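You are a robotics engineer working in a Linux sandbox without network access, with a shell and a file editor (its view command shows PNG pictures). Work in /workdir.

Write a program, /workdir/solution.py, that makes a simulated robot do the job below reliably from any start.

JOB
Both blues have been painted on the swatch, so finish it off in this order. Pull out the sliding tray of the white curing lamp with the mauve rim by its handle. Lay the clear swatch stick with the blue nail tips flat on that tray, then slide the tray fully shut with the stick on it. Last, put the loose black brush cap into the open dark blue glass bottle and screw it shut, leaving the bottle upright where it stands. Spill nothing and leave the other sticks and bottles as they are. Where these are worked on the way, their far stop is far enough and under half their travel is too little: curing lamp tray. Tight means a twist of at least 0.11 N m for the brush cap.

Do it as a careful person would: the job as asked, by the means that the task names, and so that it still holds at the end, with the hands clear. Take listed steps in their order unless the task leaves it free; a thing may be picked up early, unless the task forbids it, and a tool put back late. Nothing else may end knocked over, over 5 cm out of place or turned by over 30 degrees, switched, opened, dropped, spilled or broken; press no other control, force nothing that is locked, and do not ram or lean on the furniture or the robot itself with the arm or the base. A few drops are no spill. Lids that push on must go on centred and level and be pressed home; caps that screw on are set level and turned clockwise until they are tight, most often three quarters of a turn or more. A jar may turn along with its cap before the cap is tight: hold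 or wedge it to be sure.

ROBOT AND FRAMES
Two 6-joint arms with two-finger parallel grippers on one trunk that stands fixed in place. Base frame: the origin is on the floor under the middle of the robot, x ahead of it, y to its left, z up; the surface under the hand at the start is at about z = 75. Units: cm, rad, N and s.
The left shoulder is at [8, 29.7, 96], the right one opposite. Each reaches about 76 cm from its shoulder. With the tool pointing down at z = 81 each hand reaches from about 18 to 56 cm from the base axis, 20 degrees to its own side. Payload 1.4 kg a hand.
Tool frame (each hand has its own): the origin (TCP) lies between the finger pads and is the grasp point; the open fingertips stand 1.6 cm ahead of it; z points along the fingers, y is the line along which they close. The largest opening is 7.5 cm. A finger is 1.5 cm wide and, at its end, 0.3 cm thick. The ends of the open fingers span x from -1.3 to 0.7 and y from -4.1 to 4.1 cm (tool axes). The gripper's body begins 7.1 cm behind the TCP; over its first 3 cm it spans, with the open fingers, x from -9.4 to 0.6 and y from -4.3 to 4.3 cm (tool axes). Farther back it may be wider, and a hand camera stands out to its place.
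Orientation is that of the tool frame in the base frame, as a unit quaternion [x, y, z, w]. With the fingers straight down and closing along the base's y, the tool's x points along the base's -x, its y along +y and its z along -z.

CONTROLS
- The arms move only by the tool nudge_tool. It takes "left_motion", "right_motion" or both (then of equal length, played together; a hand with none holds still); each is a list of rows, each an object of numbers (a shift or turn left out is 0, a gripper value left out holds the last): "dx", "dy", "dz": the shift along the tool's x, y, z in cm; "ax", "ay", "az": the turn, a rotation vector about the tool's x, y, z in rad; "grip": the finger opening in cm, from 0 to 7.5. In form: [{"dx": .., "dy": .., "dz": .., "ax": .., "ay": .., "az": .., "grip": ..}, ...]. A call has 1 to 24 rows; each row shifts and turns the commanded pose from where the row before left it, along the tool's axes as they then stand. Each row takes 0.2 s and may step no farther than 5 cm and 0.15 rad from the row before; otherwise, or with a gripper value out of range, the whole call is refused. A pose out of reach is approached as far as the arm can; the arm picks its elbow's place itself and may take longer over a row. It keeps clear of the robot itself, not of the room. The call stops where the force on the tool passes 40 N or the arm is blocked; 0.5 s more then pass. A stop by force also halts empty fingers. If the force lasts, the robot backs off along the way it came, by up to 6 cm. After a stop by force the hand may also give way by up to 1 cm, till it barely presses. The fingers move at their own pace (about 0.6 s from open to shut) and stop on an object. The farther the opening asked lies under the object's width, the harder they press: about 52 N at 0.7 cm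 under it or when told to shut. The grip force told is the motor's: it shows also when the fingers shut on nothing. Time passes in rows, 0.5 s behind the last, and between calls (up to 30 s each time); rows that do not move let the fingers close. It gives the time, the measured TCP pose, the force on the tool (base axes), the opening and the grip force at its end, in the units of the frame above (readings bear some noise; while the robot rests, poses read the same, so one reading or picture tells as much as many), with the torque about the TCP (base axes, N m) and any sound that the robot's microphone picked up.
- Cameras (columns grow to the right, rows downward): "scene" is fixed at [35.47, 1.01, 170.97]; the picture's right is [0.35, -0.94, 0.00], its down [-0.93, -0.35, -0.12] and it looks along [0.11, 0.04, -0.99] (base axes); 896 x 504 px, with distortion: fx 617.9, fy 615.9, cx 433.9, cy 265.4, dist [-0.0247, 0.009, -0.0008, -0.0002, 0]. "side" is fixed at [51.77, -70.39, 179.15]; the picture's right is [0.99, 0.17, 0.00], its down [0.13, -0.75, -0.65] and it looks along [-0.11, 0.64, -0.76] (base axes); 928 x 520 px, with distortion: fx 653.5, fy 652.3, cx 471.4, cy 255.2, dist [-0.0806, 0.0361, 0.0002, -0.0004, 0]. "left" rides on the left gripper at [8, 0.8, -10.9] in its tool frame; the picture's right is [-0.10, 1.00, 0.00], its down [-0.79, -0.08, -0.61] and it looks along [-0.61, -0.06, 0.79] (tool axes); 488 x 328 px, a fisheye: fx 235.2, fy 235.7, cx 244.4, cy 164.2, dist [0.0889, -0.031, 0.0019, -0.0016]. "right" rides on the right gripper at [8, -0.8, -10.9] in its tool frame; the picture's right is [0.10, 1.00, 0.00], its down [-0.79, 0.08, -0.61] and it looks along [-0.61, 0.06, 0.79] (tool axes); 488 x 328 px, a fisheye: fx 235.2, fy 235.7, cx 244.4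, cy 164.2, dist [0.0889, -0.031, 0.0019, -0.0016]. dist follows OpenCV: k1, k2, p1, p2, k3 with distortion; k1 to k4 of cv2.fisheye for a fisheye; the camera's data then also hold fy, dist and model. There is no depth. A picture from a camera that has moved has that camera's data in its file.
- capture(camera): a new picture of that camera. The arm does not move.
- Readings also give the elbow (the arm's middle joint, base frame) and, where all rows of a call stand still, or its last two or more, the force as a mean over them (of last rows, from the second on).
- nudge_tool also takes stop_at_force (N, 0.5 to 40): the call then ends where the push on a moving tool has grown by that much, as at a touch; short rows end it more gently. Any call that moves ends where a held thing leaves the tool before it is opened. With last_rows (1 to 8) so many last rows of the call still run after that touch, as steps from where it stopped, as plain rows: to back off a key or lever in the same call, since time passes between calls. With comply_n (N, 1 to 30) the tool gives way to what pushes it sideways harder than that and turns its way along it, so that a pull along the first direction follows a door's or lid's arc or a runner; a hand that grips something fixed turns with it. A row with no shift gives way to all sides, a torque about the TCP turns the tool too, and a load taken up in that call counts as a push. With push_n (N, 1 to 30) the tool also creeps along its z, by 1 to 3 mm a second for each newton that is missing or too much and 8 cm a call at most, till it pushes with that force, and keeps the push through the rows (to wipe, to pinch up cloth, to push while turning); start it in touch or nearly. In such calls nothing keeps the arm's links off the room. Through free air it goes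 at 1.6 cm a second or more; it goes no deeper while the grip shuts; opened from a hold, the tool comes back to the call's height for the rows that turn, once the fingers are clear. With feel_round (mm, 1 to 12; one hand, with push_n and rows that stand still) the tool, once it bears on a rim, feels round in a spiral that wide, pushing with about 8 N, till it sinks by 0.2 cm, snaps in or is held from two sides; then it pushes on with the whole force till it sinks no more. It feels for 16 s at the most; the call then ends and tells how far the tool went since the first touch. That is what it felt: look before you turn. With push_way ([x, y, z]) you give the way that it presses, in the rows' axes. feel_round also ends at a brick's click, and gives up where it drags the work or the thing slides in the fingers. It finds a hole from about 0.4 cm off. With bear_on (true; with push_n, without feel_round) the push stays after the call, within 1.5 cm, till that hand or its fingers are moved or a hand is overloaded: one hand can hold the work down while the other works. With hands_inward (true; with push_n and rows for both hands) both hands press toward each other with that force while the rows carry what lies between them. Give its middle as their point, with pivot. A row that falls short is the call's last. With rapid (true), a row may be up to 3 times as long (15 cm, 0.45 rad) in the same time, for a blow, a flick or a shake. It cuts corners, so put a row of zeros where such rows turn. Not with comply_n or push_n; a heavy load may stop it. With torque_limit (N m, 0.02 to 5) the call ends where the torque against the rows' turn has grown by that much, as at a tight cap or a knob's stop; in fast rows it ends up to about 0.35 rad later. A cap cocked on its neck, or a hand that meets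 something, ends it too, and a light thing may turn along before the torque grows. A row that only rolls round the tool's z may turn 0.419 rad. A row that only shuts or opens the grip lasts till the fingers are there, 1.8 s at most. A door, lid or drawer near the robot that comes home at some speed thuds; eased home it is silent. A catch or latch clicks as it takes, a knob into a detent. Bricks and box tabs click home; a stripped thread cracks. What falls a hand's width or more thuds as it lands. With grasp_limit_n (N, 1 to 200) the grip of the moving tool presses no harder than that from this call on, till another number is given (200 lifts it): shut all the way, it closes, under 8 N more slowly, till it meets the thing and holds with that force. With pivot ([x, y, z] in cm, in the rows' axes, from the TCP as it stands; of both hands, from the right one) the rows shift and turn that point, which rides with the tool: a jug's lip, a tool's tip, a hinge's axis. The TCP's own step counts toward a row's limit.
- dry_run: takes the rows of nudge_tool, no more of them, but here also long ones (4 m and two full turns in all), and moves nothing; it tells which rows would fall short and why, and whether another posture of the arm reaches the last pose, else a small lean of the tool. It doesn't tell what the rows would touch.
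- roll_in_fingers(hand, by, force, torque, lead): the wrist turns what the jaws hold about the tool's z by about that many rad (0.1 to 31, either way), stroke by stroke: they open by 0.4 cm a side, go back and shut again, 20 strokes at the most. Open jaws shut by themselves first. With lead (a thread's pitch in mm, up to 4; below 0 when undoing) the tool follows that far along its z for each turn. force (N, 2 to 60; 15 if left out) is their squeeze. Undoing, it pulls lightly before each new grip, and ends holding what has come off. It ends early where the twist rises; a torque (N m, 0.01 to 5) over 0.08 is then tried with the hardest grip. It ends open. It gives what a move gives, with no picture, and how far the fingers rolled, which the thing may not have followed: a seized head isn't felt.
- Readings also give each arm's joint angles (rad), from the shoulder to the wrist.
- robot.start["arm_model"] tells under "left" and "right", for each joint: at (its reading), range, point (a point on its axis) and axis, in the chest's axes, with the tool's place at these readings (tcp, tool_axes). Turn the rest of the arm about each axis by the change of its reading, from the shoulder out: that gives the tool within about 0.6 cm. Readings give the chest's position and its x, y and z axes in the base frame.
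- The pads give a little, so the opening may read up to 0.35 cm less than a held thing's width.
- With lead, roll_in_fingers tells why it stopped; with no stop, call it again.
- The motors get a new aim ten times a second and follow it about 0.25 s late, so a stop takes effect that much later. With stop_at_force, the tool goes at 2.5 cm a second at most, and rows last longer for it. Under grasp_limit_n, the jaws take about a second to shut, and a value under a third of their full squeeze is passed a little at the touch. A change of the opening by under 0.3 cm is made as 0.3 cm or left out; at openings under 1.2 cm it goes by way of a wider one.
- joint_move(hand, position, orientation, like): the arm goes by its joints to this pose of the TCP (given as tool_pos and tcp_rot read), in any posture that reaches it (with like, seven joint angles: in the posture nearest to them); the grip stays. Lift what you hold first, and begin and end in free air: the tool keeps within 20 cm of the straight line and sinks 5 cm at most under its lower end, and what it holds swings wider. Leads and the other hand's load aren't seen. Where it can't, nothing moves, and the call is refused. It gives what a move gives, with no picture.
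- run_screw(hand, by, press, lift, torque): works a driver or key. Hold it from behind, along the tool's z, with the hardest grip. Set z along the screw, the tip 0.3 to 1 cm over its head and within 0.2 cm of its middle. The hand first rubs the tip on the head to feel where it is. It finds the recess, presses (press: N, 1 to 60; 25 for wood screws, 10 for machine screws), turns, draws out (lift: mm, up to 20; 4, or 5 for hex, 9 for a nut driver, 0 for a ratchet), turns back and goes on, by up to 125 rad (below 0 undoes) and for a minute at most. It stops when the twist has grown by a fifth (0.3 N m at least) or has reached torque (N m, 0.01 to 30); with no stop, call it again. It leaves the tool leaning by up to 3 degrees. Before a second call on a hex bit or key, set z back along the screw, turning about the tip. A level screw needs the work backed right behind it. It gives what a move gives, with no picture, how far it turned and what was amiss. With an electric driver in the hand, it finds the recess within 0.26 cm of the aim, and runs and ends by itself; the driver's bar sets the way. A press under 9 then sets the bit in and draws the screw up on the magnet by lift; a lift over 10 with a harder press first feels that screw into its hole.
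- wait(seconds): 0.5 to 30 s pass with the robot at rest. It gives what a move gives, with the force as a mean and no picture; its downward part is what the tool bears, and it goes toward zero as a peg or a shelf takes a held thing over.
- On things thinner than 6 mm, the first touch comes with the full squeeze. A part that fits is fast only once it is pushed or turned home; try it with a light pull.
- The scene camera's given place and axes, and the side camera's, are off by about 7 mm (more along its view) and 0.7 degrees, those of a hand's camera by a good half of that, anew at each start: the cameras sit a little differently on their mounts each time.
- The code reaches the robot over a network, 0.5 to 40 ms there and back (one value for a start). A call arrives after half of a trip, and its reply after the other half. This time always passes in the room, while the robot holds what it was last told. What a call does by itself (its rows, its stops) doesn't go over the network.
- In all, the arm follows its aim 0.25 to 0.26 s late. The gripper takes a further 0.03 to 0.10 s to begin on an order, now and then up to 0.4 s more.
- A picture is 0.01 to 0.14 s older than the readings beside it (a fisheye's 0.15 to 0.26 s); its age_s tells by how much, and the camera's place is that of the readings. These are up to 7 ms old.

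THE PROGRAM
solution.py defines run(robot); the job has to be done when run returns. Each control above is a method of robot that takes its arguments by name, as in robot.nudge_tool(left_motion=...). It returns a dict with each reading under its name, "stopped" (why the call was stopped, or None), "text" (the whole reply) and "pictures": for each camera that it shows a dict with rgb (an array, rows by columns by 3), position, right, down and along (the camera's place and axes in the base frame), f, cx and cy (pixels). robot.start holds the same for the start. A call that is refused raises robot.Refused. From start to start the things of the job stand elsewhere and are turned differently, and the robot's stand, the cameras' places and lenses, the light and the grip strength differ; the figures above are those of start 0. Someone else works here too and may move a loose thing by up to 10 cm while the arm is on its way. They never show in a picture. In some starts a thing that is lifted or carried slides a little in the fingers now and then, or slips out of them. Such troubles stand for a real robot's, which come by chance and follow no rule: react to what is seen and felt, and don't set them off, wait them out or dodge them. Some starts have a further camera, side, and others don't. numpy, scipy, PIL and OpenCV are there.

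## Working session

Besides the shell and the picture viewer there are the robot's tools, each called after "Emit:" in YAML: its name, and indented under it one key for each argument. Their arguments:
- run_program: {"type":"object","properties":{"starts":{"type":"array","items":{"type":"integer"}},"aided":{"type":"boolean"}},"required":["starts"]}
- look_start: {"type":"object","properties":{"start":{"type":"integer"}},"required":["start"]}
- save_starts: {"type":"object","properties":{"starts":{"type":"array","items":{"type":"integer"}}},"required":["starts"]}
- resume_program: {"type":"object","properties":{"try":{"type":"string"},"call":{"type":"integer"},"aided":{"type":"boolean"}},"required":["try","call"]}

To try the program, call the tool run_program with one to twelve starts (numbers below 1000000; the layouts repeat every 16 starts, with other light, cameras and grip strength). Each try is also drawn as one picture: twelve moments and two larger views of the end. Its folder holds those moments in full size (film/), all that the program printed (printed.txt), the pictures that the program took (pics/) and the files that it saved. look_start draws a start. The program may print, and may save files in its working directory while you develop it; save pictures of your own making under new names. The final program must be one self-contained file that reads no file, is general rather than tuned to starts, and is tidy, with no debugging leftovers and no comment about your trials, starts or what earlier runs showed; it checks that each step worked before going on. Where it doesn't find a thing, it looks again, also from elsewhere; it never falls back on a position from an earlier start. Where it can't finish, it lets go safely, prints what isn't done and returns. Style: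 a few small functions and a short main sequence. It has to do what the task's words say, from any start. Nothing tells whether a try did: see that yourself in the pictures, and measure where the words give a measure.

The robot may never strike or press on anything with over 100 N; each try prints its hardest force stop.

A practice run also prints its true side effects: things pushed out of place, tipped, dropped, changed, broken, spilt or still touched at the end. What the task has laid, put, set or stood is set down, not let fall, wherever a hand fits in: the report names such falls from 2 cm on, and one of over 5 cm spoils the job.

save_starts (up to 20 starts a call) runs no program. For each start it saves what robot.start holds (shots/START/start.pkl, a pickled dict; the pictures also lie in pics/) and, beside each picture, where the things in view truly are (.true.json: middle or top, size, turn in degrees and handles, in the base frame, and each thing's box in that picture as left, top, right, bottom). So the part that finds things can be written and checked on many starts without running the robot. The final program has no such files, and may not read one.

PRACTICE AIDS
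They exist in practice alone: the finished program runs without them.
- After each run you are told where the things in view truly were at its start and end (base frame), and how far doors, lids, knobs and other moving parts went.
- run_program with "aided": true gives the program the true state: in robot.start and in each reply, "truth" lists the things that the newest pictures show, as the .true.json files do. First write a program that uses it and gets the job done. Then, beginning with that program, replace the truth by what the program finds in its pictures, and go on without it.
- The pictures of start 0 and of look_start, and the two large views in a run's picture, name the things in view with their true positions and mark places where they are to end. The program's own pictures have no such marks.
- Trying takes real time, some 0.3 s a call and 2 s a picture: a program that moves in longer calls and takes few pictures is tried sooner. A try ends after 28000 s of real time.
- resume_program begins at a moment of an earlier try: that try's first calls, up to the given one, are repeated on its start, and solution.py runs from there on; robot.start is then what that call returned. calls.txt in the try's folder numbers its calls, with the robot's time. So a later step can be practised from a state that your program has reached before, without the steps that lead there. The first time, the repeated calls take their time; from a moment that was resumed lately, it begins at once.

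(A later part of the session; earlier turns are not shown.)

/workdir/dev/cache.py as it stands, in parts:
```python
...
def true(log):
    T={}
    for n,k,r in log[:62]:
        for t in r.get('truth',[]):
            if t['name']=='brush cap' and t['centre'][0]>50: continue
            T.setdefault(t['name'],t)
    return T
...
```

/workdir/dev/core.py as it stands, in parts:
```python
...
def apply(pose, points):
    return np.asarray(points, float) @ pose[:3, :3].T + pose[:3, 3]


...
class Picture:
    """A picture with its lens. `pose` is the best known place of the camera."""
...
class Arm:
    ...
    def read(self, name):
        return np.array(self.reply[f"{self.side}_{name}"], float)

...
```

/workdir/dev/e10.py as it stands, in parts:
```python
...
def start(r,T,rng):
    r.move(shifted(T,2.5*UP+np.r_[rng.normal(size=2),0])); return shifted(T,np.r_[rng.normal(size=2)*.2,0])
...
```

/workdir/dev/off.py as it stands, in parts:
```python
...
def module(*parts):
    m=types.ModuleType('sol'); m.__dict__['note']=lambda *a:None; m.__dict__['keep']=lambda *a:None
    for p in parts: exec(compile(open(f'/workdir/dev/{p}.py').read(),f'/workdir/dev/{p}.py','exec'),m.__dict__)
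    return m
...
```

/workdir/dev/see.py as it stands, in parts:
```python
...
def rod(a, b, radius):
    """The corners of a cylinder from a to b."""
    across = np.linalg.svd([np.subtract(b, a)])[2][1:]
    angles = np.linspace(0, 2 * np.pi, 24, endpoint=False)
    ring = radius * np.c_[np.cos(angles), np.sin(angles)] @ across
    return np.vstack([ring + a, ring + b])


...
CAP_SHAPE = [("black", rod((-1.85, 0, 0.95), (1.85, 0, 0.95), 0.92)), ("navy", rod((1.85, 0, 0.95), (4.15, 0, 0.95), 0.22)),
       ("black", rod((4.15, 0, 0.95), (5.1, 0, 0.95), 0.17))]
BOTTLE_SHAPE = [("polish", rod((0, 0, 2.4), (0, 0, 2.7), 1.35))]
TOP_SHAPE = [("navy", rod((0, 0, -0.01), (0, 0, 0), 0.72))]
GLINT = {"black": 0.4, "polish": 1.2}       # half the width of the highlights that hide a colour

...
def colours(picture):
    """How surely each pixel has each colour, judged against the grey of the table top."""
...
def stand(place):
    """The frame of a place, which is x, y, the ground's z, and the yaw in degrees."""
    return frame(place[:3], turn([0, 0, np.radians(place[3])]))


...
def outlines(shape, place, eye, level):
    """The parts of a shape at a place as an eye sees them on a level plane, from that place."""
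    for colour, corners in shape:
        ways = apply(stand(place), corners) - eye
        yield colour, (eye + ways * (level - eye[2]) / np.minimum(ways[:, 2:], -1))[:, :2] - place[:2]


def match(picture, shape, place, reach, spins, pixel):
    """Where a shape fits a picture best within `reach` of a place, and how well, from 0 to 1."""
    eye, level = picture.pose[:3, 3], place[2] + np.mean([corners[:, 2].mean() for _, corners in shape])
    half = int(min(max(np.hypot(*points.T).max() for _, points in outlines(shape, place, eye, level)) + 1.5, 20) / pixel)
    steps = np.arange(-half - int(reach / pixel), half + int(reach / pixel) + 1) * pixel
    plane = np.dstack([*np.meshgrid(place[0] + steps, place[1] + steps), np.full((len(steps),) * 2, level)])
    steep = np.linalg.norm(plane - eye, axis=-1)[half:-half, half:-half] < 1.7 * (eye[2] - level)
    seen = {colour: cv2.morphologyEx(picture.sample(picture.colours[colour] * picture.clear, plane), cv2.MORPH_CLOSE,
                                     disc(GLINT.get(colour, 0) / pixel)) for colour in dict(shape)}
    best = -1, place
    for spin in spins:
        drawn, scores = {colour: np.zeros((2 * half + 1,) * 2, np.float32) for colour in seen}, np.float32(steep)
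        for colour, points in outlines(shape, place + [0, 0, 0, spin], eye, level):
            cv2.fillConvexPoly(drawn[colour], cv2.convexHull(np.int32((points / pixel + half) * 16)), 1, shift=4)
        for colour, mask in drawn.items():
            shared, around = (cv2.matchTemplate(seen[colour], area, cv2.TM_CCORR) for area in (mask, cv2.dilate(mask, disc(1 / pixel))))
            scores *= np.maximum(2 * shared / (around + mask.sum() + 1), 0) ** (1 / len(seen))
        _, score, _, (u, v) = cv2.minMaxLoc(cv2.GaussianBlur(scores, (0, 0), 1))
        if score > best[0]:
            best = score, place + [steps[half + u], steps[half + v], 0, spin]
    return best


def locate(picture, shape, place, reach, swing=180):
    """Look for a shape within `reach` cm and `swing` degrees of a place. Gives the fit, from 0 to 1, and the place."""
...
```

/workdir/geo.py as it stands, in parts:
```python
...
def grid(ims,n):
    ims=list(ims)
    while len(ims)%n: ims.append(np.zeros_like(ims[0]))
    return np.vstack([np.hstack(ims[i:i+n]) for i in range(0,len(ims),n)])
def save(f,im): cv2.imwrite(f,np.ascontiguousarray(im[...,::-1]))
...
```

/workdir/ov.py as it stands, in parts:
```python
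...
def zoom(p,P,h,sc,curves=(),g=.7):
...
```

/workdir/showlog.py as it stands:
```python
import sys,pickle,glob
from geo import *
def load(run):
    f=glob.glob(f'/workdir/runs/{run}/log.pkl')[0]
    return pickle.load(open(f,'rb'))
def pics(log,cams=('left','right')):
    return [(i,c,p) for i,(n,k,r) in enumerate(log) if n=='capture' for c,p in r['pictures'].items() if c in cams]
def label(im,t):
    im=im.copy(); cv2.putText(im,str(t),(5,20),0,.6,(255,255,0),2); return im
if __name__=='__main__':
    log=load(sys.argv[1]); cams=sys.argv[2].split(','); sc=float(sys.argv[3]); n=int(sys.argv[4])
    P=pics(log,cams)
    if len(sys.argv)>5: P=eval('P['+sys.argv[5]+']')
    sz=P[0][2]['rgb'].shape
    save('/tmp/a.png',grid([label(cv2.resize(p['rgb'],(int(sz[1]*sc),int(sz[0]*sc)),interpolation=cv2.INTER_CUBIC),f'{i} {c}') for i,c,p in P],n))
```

View /workdir/runs/031_start16/film.png

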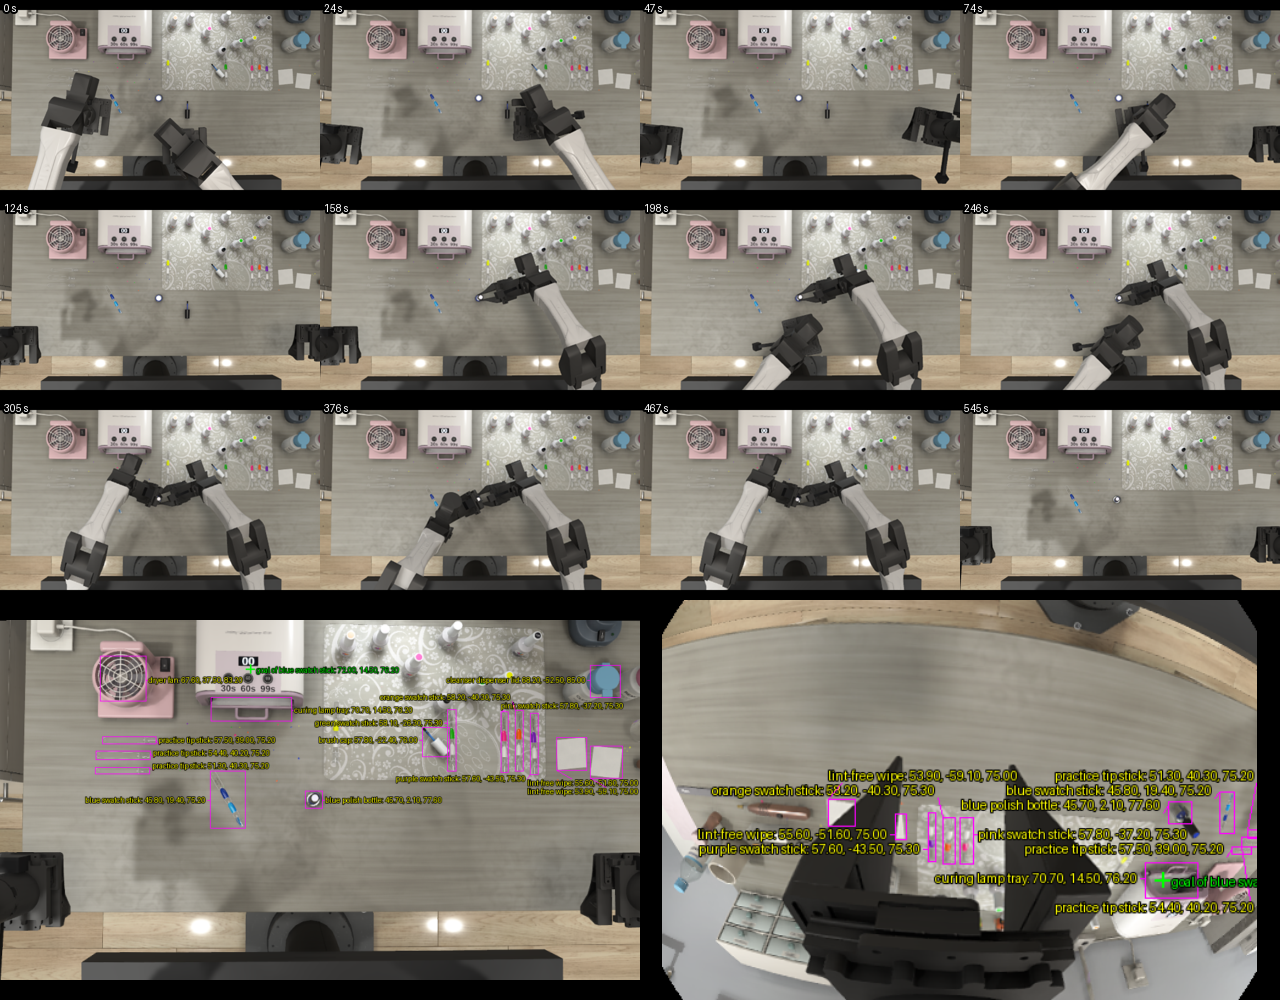

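```bash
cd /workdir && cat > dev/tq.py <<'EOF'
import sys,re; sys.path.insert(0,'/workdir')
from dev.off import *
from showlog import load
from scipy.spatial.transform import Rotation as R
run=sys.argv[1]; log=load(run)
N=[l.split() for l in open(f'runs/{run}/notes.txt')]
g=[int(n[0]) for n in N if n[1:2]==['grip']]; w=[int(n[0]) for n in N if n[1:2]==['wound']]
for a,b in zip(g,w):
    rows=[]
    for i in range(a+1,b+1):
        n,k,r=log[i]
        if n!='nudge_tool': continue
        c=[t for t in r.get('truth',[]) if t['name']=='blue polish bottle']
        o=[]
        for s in ('left','right'):
            f=np.array(r[s+'_force']); t=np.array(r[s+'_wrist_torque']); o+=[*f,*t]
        rows.append(o+[r['left_grasp_force'],r['right_grasp_force']])
    rows=np.array(rows)[3:]
    print(a,rows.mean(0),'sd',rows.std(0)[[5,11]])
print([t for n,k,r in log for t in r.get('truth',[]) if t['name']=='brush cap' and t['centre'][0]<52][-1])
print(log[w[-1]][2]['text'][:1500])
EOF
python3 dev/tq.py 031_start16
```

```text
149 [-5.12  0.28  2.81 -0.07 -0.02  0.1  -2.02 -0.34  1.33  0.05 -0.05 -0.03 19.57 30.24] sd [0.04 0.03]
180 [-4.94  0.57  3.21 -0.09  0.03  0.11 -1.45 -0.42  1.31  0.05 -0.07 -0.04 19.74 30.27] sd [0.03 0.03]
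211 [-4.4   0.54  2.62 -0.1   0.06  0.08 -0.55  0.07  0.64  0.07 -0.08 -0.04 18.95 29.97] sd [0.04 0.03]
242 [-5.04  0.18  3.04 -0.09  0.01  0.09 -0.51  0.14  0.73  0.06 -0.05 -0.01 19.17 30.04] sd [0.04 0.02]
273 [-4.26 -0.08  1.59 -0.09  0.01  0.09 -0.66 -0.01  0.84  0.05 -0.04 -0.03 19.07 29.86] sd [0.04 0.02]
304 [-5.46  0.13  3.17 -0.05  0.01  0.09 -0.53  0.19  0.88  0.04 -0.02 -0.02 18.73 29.94] sd [0.03 0.02]
335 [-4.71 -0.11  2.56 -0.09  0.01  0.07 -0.64  0.74  1.09  0.06 -0.02 -0.02 19.2  29.93] sd [0.04 0.03]
366 [-6.07  0.04  2.91 -0.05 -0.02  0.29 -0.71  1.19  0.93  0.06 -0.   -0.19 19.46 30.  ] sd [0.09 0.1 ]
397 [-3.47 -0.51  1.96 -0.05  0.02  0.35 -0.81  1.27  0.83  0.04 -0.01 -0.29 18.72 29.86] sd [0.06 0.03]
428 [-4.96  0.14  2.79 -0.03 -0.02  0.36 -2.57  0.62  1.17  0.05 -0.02 -0.28 18.86 29.12] sd [0.05 0.06]
{'name': 'brush cap', 'centre': [45.7, 2.1, 79.2], 'size': [1.9, 1.9, 7.0], 'yaw': -16.0, 'tilt': 0, 'foot_top_z': [75.7, 82.7]}
time: 521.1
left_tool_pos: [45.17, 2.47, 83.02]
left_tcp_rot: [0.69, 0.522, -0.409, 0.291]
left_force: [-6.7, 0.1, 2.1]
left_wrist_torque: [0.01, 0.04, 0.32]
left_opening: 1.72
left_grasp_force: 19.5
left_joint angles: [0.354, 0.873, 0.0, 1.367, 0.815, 0.52, -1.442]
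left_elbow: [26.9, 22.3, 113.0]
right_tool_pos: [46.07, 1.02, 79.39]
right_tcp_rot: [0.561, 0.712, 0.259, -0.333]
right_force: [-2.3, -0.3, -0.1]
right_wrist_torque: [0.09, -0.05, -0.3]
right_opening: 3.04
right_grasp_force: 29.4
right_joint angles: [0.349, 1.068, 0.0, 1.36, 0.59, 0.707, 1.74]
right_elbow: [29.62, -21.4, 108.71]
left joints allow a turn about the tool's z of: [0.524, -3.665]
chest position: [-0.03, 0.01, 96.01]
chest axes: [[1.0, 0.0, 0.0], [0.0, 1.0, 0.0], [0.0, 0.0, 1.0]]
```

```bash
cd /workdir; cat ov.py showlog.py; grep -il crack runs/031_start16/*.txt; python3 - <<'EOF'
import sys; sys.path.insert(0,'/workdir')
from showlog import load
log=load('031_start16')
print({k for n,a,r in log for k in r})
print([ (i,l) for i,(n,a,r) in enumerate(log) for l in r.get('text','').split('\n') if 'sound' in l or 'crack' in l or 'hear' in l or 'click' in l])
EOF
grep -l "approach brush cap" runs/*/notes.txt | xargs grep "approach brush cap" | cut -c1-150
```

```text
from showlog import *
from dev.off import *
m=module('core')
def pic(log,i):
    r=log[i][2]; c=list(r['pictures'])[0]; p=m.Picture(r['pictures'][c])
    if 'kept' in r and 'pose' in r['kept']: p.pose=r['kept']['pose']; p.tool=r['kept']['tool']
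    p.truth=r.get('truth'); return p
def zoom(p,P,h,sc,curves=(),g=.7):
    c=p.project(np.array(P,float)); M=np.array([[sc,0,h*sc-c[0]*sc],[0,sc,h*sc-c[1]*sc]])
    im=gamma(cv2.warpAffine(p.rgb,M,(int(2*h*sc),int(2*h*sc)),flags=cv2.INTER_CUBIC),g)
    for C in curves:
        uv=(p.project(np.array(C,float))-c+h)*sc
        if len(uv)==1: cv2.circle(im,tuple(np.int32(uv[0]*16)),40,(255,0,0),1,cv2.LINE_AA,4)
        else: cv2.polylines(im,[np.int32(uv*16)],False,(0,255,0),1,cv2.LINE_AA,4)
    return im
import sys,pickle,glob
from geo import *
def load(run):
    f=glob.glob(f'/workdir/runs/{run}/log.pkl')[0]
    return pickle.load(open(f,'rb'))
def pics(log,cams=('left','right')):
    return [(i,c,p) for i,(n,k,r) in enumerate(log) if n=='capture' for c,p in r['pictures'].items() if c in cams]
def label(im,t):
    im=im.copy(); cv2.putText(im,str(t),(5,20),0,.6,(255,255,0),2); return im
if __name__=='__main__':
    log=load(sys.argv[1]); cams=sys.argv[2].split(','); sc=float(sys.argv[3]); n=int(sys.argv[4])
    P=pics(log,cams)
    if len(sys.argv)>5: P=eval('P['+sys.argv[5]+']')
    sz=P[0][2]['rgb'].shape
    save('/tmp/a.png',grid([label(cv2.resize(p['rgb'],(int(sz[1]*sc),int(sz[0]*sc)),interpolation=cv2.INTER_CUBIC),f'{i} {c}') for i,c,p in P],n))
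{'right_elbow', 'kept', "right joints allow a turn about the tool's z of", 'taken', 'left_opening', 'left_force', 'right_joint angles', 'left_elbow', 'stopped', 'left_grasp_force', 'right_mean force', 'right_wrist_torque', 'left_tcp_rot', 'left_joint angles', "left joints allow a turn about the tool's z of", 'right_tool_pos', 'right_tcp_rot', 'text', 'right_grasp_force', 'chest axes', 'pictures', 'left_tool_pos', 'right_opening', 'right_force', 'truth', 'left_wrist_torque', 'chest position', 'left_mean force', 'time', 'arm_model'}
[]
runs/023_start1/notes.txt:110 approach brush cap 0.6923222541809082 [ 40.01 -20.3   75.     0.  ] [ 39.96 -20.13  75.    -0.5 ]
runs/023_start2/notes.txt:65 approach brush cap 0.5742608308792114 [  40.62  -15.83   75.   -180.5 ] [ 40.08 -15.71  75.    -2.  ]
runs/023_start2/notes.txt:78 approach brush cap 0.573993444442749 [  40.62  -15.83   75.   -180.5 ] [ 40.08 -15.71  75.    -2.  ]
runs/023_start2/notes.txt:91 approach brush cap 0.5781418681144714 [  40.58  -15.83   75.   -182.  ] [ 40.08 -15.71  75.    -2.  ]
runs/023_start2/notes.txt:104 approach brush cap 0.5752940773963928 [  40.62  -15.83   75.   -182.  ] [ 40.08 -15.71  75.    -2.  ]
runs/023_start2/notes.txt:117 approach brush cap 0.5448248386383057 [  40.62  -15.87   75.   -183.5 ] [ 40.12 -15.71  75.    -2.  ]
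runs/024_start0/notes.txt:65 approach brush cap 0.7490668892860413 [ 39.67 -10.42  75.    -0.5 ] [ 39.5  -10.46  75.    -0.5 ]
runs/024_start2/notes.txt:65 approach brush cap 0.7854334712028503 [ 40.39 -15.91  75.    -0.5 ] [ 40.13 -15.75  75.    -2.  ]
runs/024_start21/notes.txt:65 approach brush cap 0.74555903673172 [ 40.17 -20.21  75.     0.  ] [ 39.96 -20.05  75.    -2.5 ]
runs/024_start28/notes.txt:65 approach brush cap 0.7427715063095093 [ 40.13 -15.46  75.     0.5 ] [ 39.92 -15.42  75.    -0.5 ]
runs/024_start3/notes.txt:65 approach brush cap 0.7563315629959106 [ 40.13 -10.58  75.    -0.5 ] [ 39.87 -10.54  75.    -0.5 ]
runs/024_start6/notes.txt:65 approach brush cap 0.7459603548049927 [ 40.08 -10.29  75.    -0.5 ] [ 39.83 -10.21  75.    -1.  ]
runs/027_start0/notes.txt:65 approach brush cap 0.7784523367881775 [ 39.75 -10.38  75.    -0.5 ] [ 39.5  -10.42  75.    -0.5 ]
runs/027_start21/notes.txt:65 approach brush cap 0.5451812744140625 [  40.46  -20.3    75.   -180.5 ] [ 39.96 -20.09  75.    -2.5 ]
runs/027_start21/notes.txt:78 approach brush cap 0.777655303478241 [ 40.16 -20.25  75.     0.  ] [ 40.   -20.09  75.    -2.5 ]
runs/028_start16/notes.txt:65 approach brush cap 0.7537082433700562 [ 39.71 -10.38  75.    -0.5 ] [ 39.5  -10.46  75.    -0.5 ]
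runs/028_start21/notes.txt:65 approach brush cap 0.7469567060470581 [ 40.12 -20.25  75.     0.  ] [ 40.   -20.13  75.    -2.5 ]
runs/029_start16/notes.txt:65 approach brush cap 0.7481393218040466 [ 39.71 -10.34  75.    -0.5 ] [ 39.54 -10.38  75.    -1.  ]
runs/029_start21/notes.txt:65 approach brush cap 0.7313557267189026 [ 40.12 -20.29  75.     0.  ] [ 40.   -20.13  75.    -2.5 ]
runs/030_start16/notes.txt:65 approach brush cap 0.7470852732658386 [ 39.75 -10.42  75.    -0.5 ] [ 39.54 -10.5   75.    -0.5 ]
runs/030_start21/notes.txt:65 approach brush cap 0.5447769165039062 [  40.42  -20.3    75.   -181.5 ] [ 40.   -20.09  75.    -2.  ]
runs/030_start21/notes.txt:78 approach brush cap 0.7673658728599548 [ 40.1  -20.25  75.     0.  ] [ 40.   -20.09  75.    -2.  ]
runs/031_start16/notes.txt:65 approach brush cap 0.776401162147522 [ 39.76 -10.38  75.    -0.5 ] [ 39.5  -10.42  75.    -0.5 ]
runs/031_start21/notes.txt:65 approach brush cap 0.5467391014099121 [  40.47  -20.21   75.   -179.5 ] [ 39.92 -20.    75.    -2.  ]
runs/031_start21/notes.txt:78 approach brush cap 0.543179988861084 [  40.42  -20.21   75.   -181.5 ] [ 39.92 -20.    75.    -2.  ]
runs/031_start21/notes.txt:91 approach brush cap 0.5444910526275635 [  40.46  -20.25   75.   -181.5 ] [ 39.92 -20.    75.    -2.  ]
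runs/031_start21/notes.txt:104 approach brush cap 0.5464218258857727 [  40.47  -20.21   75.   -179.5 ] [ 39.92 -20.    75.    -2.  ]
runs/031_start21/notes.txt:117 approach brush cap 0.5402258634567261 [  40.42  -20.13   75.   -176.5 ] [ 39.96 -20.    75.    -2.  ]
```

```bash
cd /workdir && cat > dev/capv.py <<'EOF'
import sys,re,glob; sys.path.insert(0,'/workdir')
from ov import *
mod=module('core','calib','see','bench')
tiles=[]
for run,i in (('031_start21',65),('031_start21',78),('024_start21',65),('023_start2',65),('031_start16',65),('023_start1',110)):
    log=load(run); r=log[i][2]; p=mod.Picture(r['pictures']['right']); p.pose=r['kept']['pose']
    c=[t for t in r['truth'] if t['name']=='brush cap' and t['centre'][0]<52][0]['centre']
    C=mod.colours(p); P=np.array(c)+[-.3,0,0]
    a=zoom(p,P,45,3.5,g=.6)
    q=mod.Picture(r['pictures']['right']); q.pose=p.pose; q.rgb=np.uint8(np.dstack([C['black'],C['cyan'],C['navy']])*255)
    tiles+=[a,zoom(q,P,45,3.5,g=1)]
save('/tmp/a.png',grid(tiles,4))
EOF
python3 dev/capv.py
```

```text
(no output)
```

View /tmp/a.png

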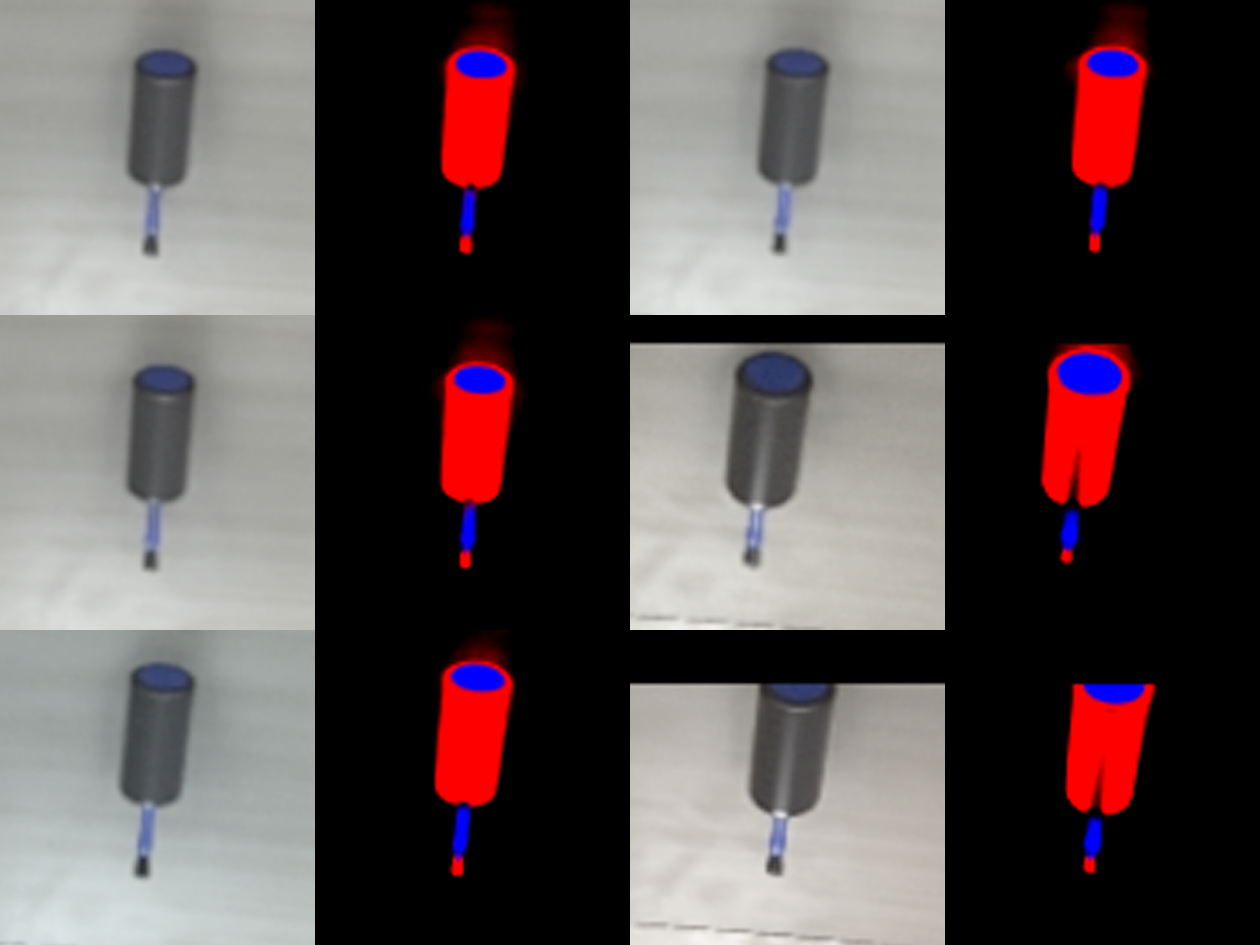

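```bash
cd /workdir && python3 - <<'EOF'
s=open('dev/see.py').read()
s=s.replace('''       ("black", rod((4.15, 0, 0.95), (5.1, 0, 0.95), 0.17))]''','''       ("black", rod((4.15, 0, 0.95), (5.1, 0, 0.95), 0.17)), ("navy", rod((-1.87, 0, 0.95), (-1.85, 0, 0.95), 0.76))]''')
s=s.replace('''TOP_SHAPE = [("navy", rod((0, 0, -0.01), (0, 0, 0), 0.72))]
''','')
s=s.replace('''    """The parts of a shape at a place as an eye sees them on a level plane, from that place."""
    for colour, corners in shape:
        ways = apply(stand(place), corners) - eye
        yield''','''    """The parts of a shape at a place as an eye sees them on a level plane, from that place, the farthest first."""
    parts = [(colour, apply(stand(place), corners) - eye) for colour, corners in shape]
    for colour, ways in sorted(parts, key=lambda part: -np.linalg.norm(part[1].mean(0))):
        yield''')
s=s.replace('''            cv2.fillConvexPoly(drawn[colour], cv2.convexHull(np.int32((points / pixel + half) * 16)), 1, shift=4)
''','''            for name, mask in drawn.items():
                cv2.fillConvexPoly(mask, cv2.convexHull(np.int32((points / pixel + half) * 16)), int(name == colour), shift=4)
''')
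open('dev/see.py','w').write(s)
EOF
cat dev/tsee.py dev/tfind2.py
cat > dev/capt.py <<'EOF'
import sys,re,glob; sys.path.insert(0,'/workdir')
from ov import *
mod=module('core','calib','see','bench')
for f in sorted(glob.glob('runs/0[23]*/notes.txt')):
    L=[l for l in open(f) if 'approach brush cap' in l]
    if not L: continue
    log=load(f.split('/')[1]); i=int(L[0].split()[0]); r=log[i][2]; p=mod.Picture(r['pictures']['right']); p.pose=r['kept']['pose']
    old=np.array(re.findall(r'\[(.*?)\]',L[0])[1].split(),float)
    s,pl=mod.locate(p,mod.CAP_SHAPE,old,11); s2,_=mod.locate(p,mod.CAP_SHAPE,pl+[0,0,0,180],2,20)
    print(f[5:16],'%.2f flipped %.2f'%(s,s2),pl,pl-old,L[0].split()[4][:4])
EOF
python3 dev/capt.py
```

```text
import sys; sys.path.insert(0,'/workdir')
from dev.cache import *
mod=module('core','calib','see'); mod.LAMP_SHAPE=mod.HANDLE_SHAPE+mod.RIM_SHAPE; which=sys.argv[1].split(',')
for run in eval('RUNS['+sys.argv[2]+']'):
    log,arms,scene,shots,P=cached(run,mod); T=true(log); L=[p for p in P.values() if p.cam!='scene' and p.i<60]
    t=T['blue swatch stick']; c=T['brush cap']['centre']; h=T['curing lamp tray']['handles'][0]
    things=dict(HANDLE=([*h[:2],75,0],20),RIM=([*h[:2],75,0],20),LAMP=([*h[:2],75,0],20),STICK=([*t['centre'][:2],75,t['yaw']],180),CAP=([c[0]-1.65,c[1],75,0],180),BOTTLE=([*T['blue polish bottle']['centre'][:2],75,0],0))
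    for name in which:
        tr,sw=things[name]; out=[]; t0=time.time()
        for p in [scene]+L:
            s,pl=mod.locate(p,getattr(mod,name+'_SHAPE'),[40,0,75,0] if name in('STICK','CAP','BOTTLE') else [60,10,75,0],35 if name in('STICK','CAP','BOTTLE') else 25,sw); d=pl-tr; d[3]=(d[3]+180)%360-180
            e=p.pose[:3,3]-pl[:3]; out.append((s,p.i,d,np.degrees(np.arctan2(np.hypot(*e[:2]),e[2]))))
        good=[o for o in out if np.hypot(*o[2][:2])<1.5 and abs(o[2][3])<20]; bad=max([o[0] for o in out if not any(o is g for g in good)]+[0])
        print(run[4:],name,'false %.2f'%bad,'%.1fs'%((time.time()-t0)/len(out)),' | '.join('%d:%.2f %.0f° %.0f,%.0f,%.1f'%(i,s,a,d[0]*10,d[1]*10,d[3]) for s,i,d,a in good if s>.5 and a<50),flush=True)
import sys,time; sys.path.insert(0,'/workdir')
from dev.cache import *
from itertools import product
mod=module('core','calib','see','bench')
for run in RUNS[int(sys.argv[1])::2]:
    log,arms,scene,shots,P=cached(run,mod); T=true(log); h=T['curing lamp tray']['handles'][0]
    th=mod.LAMP; t0=time.time()
    fits=sorted([(*mod.locate(p,th.shape,[x,y,75,0],17,th.swing),p.i) for p,x,y in product([scene]+shots,(33,60),(-18,14))],key=lambda f:-f[0])
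    good=[f for f in fits if np.hypot(*(f[1][:2]-h[:2]))<2]; bad=[f for f in fits if np.hypot(*(f[1][:2]-h[:2]))>4]
    print(run,' '.join('%d:%.2f %s'%(i,a,b[[0,1,3]]-[*h[:2],0]) for a,b,i in good[:3]),'BAD %.2f %s'%bad[0][:2],'%.0fs'%(time.time()-t0),flush=True)
023_start1/ 0.75 flipped 0.50 [ 39.79 -20.26  75.    -1.  ] [-0.17 -0.13  0.   -0.5 ] 0.69
023_start2/ 0.87 flipped 0.60 [ 40.04 -15.83  75.    -0.5 ] [-0.04 -0.12  0.    1.5 ] 0.57
024_start0/ 0.82 flipped 0.56 [ 39.62 -10.42  75.    -0.5 ] [0.12 0.04 0.   0.  ] 0.74
024_start2/ 0.84 flipped 0.55 [ 40.25 -15.91  75.    -0.5 ] [ 0.12 -0.16  0.    1.5 ] 0.78
024_start21 0.84 flipped 0.56 [ 40.08 -20.21  75.     0.  ] [ 0.12 -0.16  0.    2.5 ] 0.74
024_start28 0.82 flipped 0.55 [ 40.04 -15.46  75.     0.5 ] [ 0.12 -0.04  0.    1.  ] 0.74
024_start3/ 0.83 flipped 0.56 [ 40.04 -10.58  75.    -0.5 ] [ 0.17 -0.04  0.    0.  ] 0.75
024_start6/ 0.82 flipped 0.55 [ 40.04 -10.29  75.    -0.5 ] [ 0.21 -0.08  0.    0.5 ] 0.74
027_start0/ 0.83 flipped 0.55 [ 39.62 -10.38  75.    -0.5 ] [0.12 0.04 0.   0.  ] 0.77
027_start21 0.83 flipped 0.55 [ 40.08 -20.29  75.     0.  ] [ 0.12 -0.2   0.    2.5 ] 0.54
028_start16 0.83 flipped 0.56 [ 39.62 -10.38  75.    -0.5 ] [0.12 0.08 0.   0.  ] 0.75
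028_start21 0.83 flipped 0.55 [ 40.04 -20.25  75.    -0.5 ] [ 0.04 -0.12  0.    2.  ] 0.74
029_start16 0.83 flipped 0.55 [ 39.66 -10.34  75.    -0.5 ] [0.12 0.04 0.   0.5 ] 0.74
029_start21 0.83 flipped 0.55 [ 40.08 -20.29  75.     0.  ] [ 0.08 -0.16  0.    2.5 ] 0.73
030_start16 0.84 flipped 0.55 [ 39.62 -10.42  75.    -0.5 ] [0.08 0.08 0.   0.  ] 0.74
030_start21 0.83 flipped 0.55 [ 40.   -20.29  75.     0.  ] [ 0.  -0.2  0.   2. ] 0.54
031_start16 0.84 flipped 0.56 [ 39.67 -10.38  75.    -0.5 ] [0.17 0.04 0.   0.  ] 0.77
031_start21 0.83 flipped 0.55 [ 40.09 -20.21  75.     0.  ] [ 0.17 -0.21  0.    2.  ] 0.54
```

```bash
cd /workdir && cat > dev/scn.py <<'EOF'
import sys,pickle,json,glob; sys.path.insert(0,'/workdir')
from dev.off import *
from itertools import product
mod=module('core','calib','see','bench')
name=sys.argv[1]; th=getattr(mod,name); tn={'CAP':'brush cap','STICK':'blue swatch stick','BOTTLE':'blue polish bottle'}[name]
out=[]
for s in range(int(sys.argv[2]),36,2):
    st=pickle.load(open(f'shots/{s}/start.pkl','rb')); p=mod.Picture(st['pictures']['scene'])
    T=json.load(open(glob.glob(f'shots/{s}/pics/*scene.true.json')[0])); T=T if isinstance(T,list) else T.get('things',T)
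    t=[t for t in T if t['name']==tn and t['centre'][0]<52]
    fits=sorted([mod.locate(p,th.shape,[x,y,75,0],17,th.swing) for x,y in product((33,60),(-18,14))],key=lambda f:-f[0])
    c=np.array(t[0]['centre'][:2]) if t else np.array([999,999])
    good=[f for f in fits if np.hypot(*(f[1][:2]-c))<3.5]; bad=[f for f in fits if np.hypot(*(f[1][:2]-c))>=3.5]
    out.append('%d:%s/%.2f'%(s,'%.2f'%good[0][0] if good else '-' if t else 'hid',bad[0][0] if bad else 0))
print(name,*out)
EOF
for n in CAP STICK BOTTLE; do python3 dev/scn.py $n 0 & python3 dev/scn.py $n 1; wait; done
```

```text
CAP 0:0.78/0.32 2:0.82/0.26 4:-/0.48 6:0.79/0.48 8:-/0.47 10:0.79/0.24 12:0.63/0.19 14:0.66/0.23 16:0.85/0.42 18:0.86/0.39 20:0.72/0.22 22:0.83/0.33 24:0.65/0.27 26:-/0.59 28:0.81/0.25 30:0.84/0.27 32:0.84/0.28 34:0.85/0.27
CAP 1:0.70/0.53 3:0.76/0.46 5:0.84/0.25 7:0.80/0.17 9:0.76/0.39 11:0.76/0.19 13:0.69/0.20 15:-/0.47 17:0.84/0.59 19:0.82/0.45 21:0.78/0.24 23:0.81/0.40 25:0.41/0.28 27:0.76/0.49 29:0.85/0.27 31:0.81/0.20 33:0.83/0.29 35:-/0.54
STICK 1:0.79/0.05 3:0.57/0.12 5:0.87/0.05 7:0.88/0.11 9:0.84/0.08 11:0.87/0.19 13:0.85/0.06 15:0.88/0.05 17:0.87/0.00 19:0.76/0.11 21:0.87/0.09 23:0.87/0.08 25:0.88/0.07 27:0.88/0.24 29:0.88/0.00 31:0.87/0.12 33:0.83/0.00 35:0.87/0.10
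STICK 0:0.87/0.10 2:0.87/0.12 4:0.86/0.05 6:0.79/0.12 8:0.88/0.13 10:0.87/0.14 12:0.86/0.07 14:0.88/0.10 16:0.88/0.13 18:0.87/0.00 20:0.85/0.07 22:0.87/0.17 24:0.88/0.06 26:0.86/0.02 28:0.87/0.09 30:0.88/0.04 32:0.88/0.00 34:0.88/0.01
BOTTLE 1:0.87/0.43 3:0.92/0.52 5:0.90/0.48 7:0.88/0.53 9:0.91/0.46 11:0.91/0.52 13:0.91/0.52 15:0.89/0.52 17:0.91/0.49 19:0.93/0.36 21:0.91/0.50 23:0.91/0.50 25:0.93/0.52 27:0.92/0.52 29:0.93/0.53 31:0.92/0.50 33:0.81/0.42 35:0.72/0.49
BOTTLE 0:0.84/0.00 2:0.91/0.52 4:0.86/0.52 6:0.93/0.26 8:0.84/0.54 10:0.92/0.50 12:0.92/0.50 14:0.92/0.16 16:0.68/0.24 18:0.92/0.49 20:0.91/0.48 22:0.93/0.20 24:0.92/0.51 26:0.90/0.53 28:0.91/0.51 30:0.93/0.25 32:0.93/0.00 34:0.85/0.50
```

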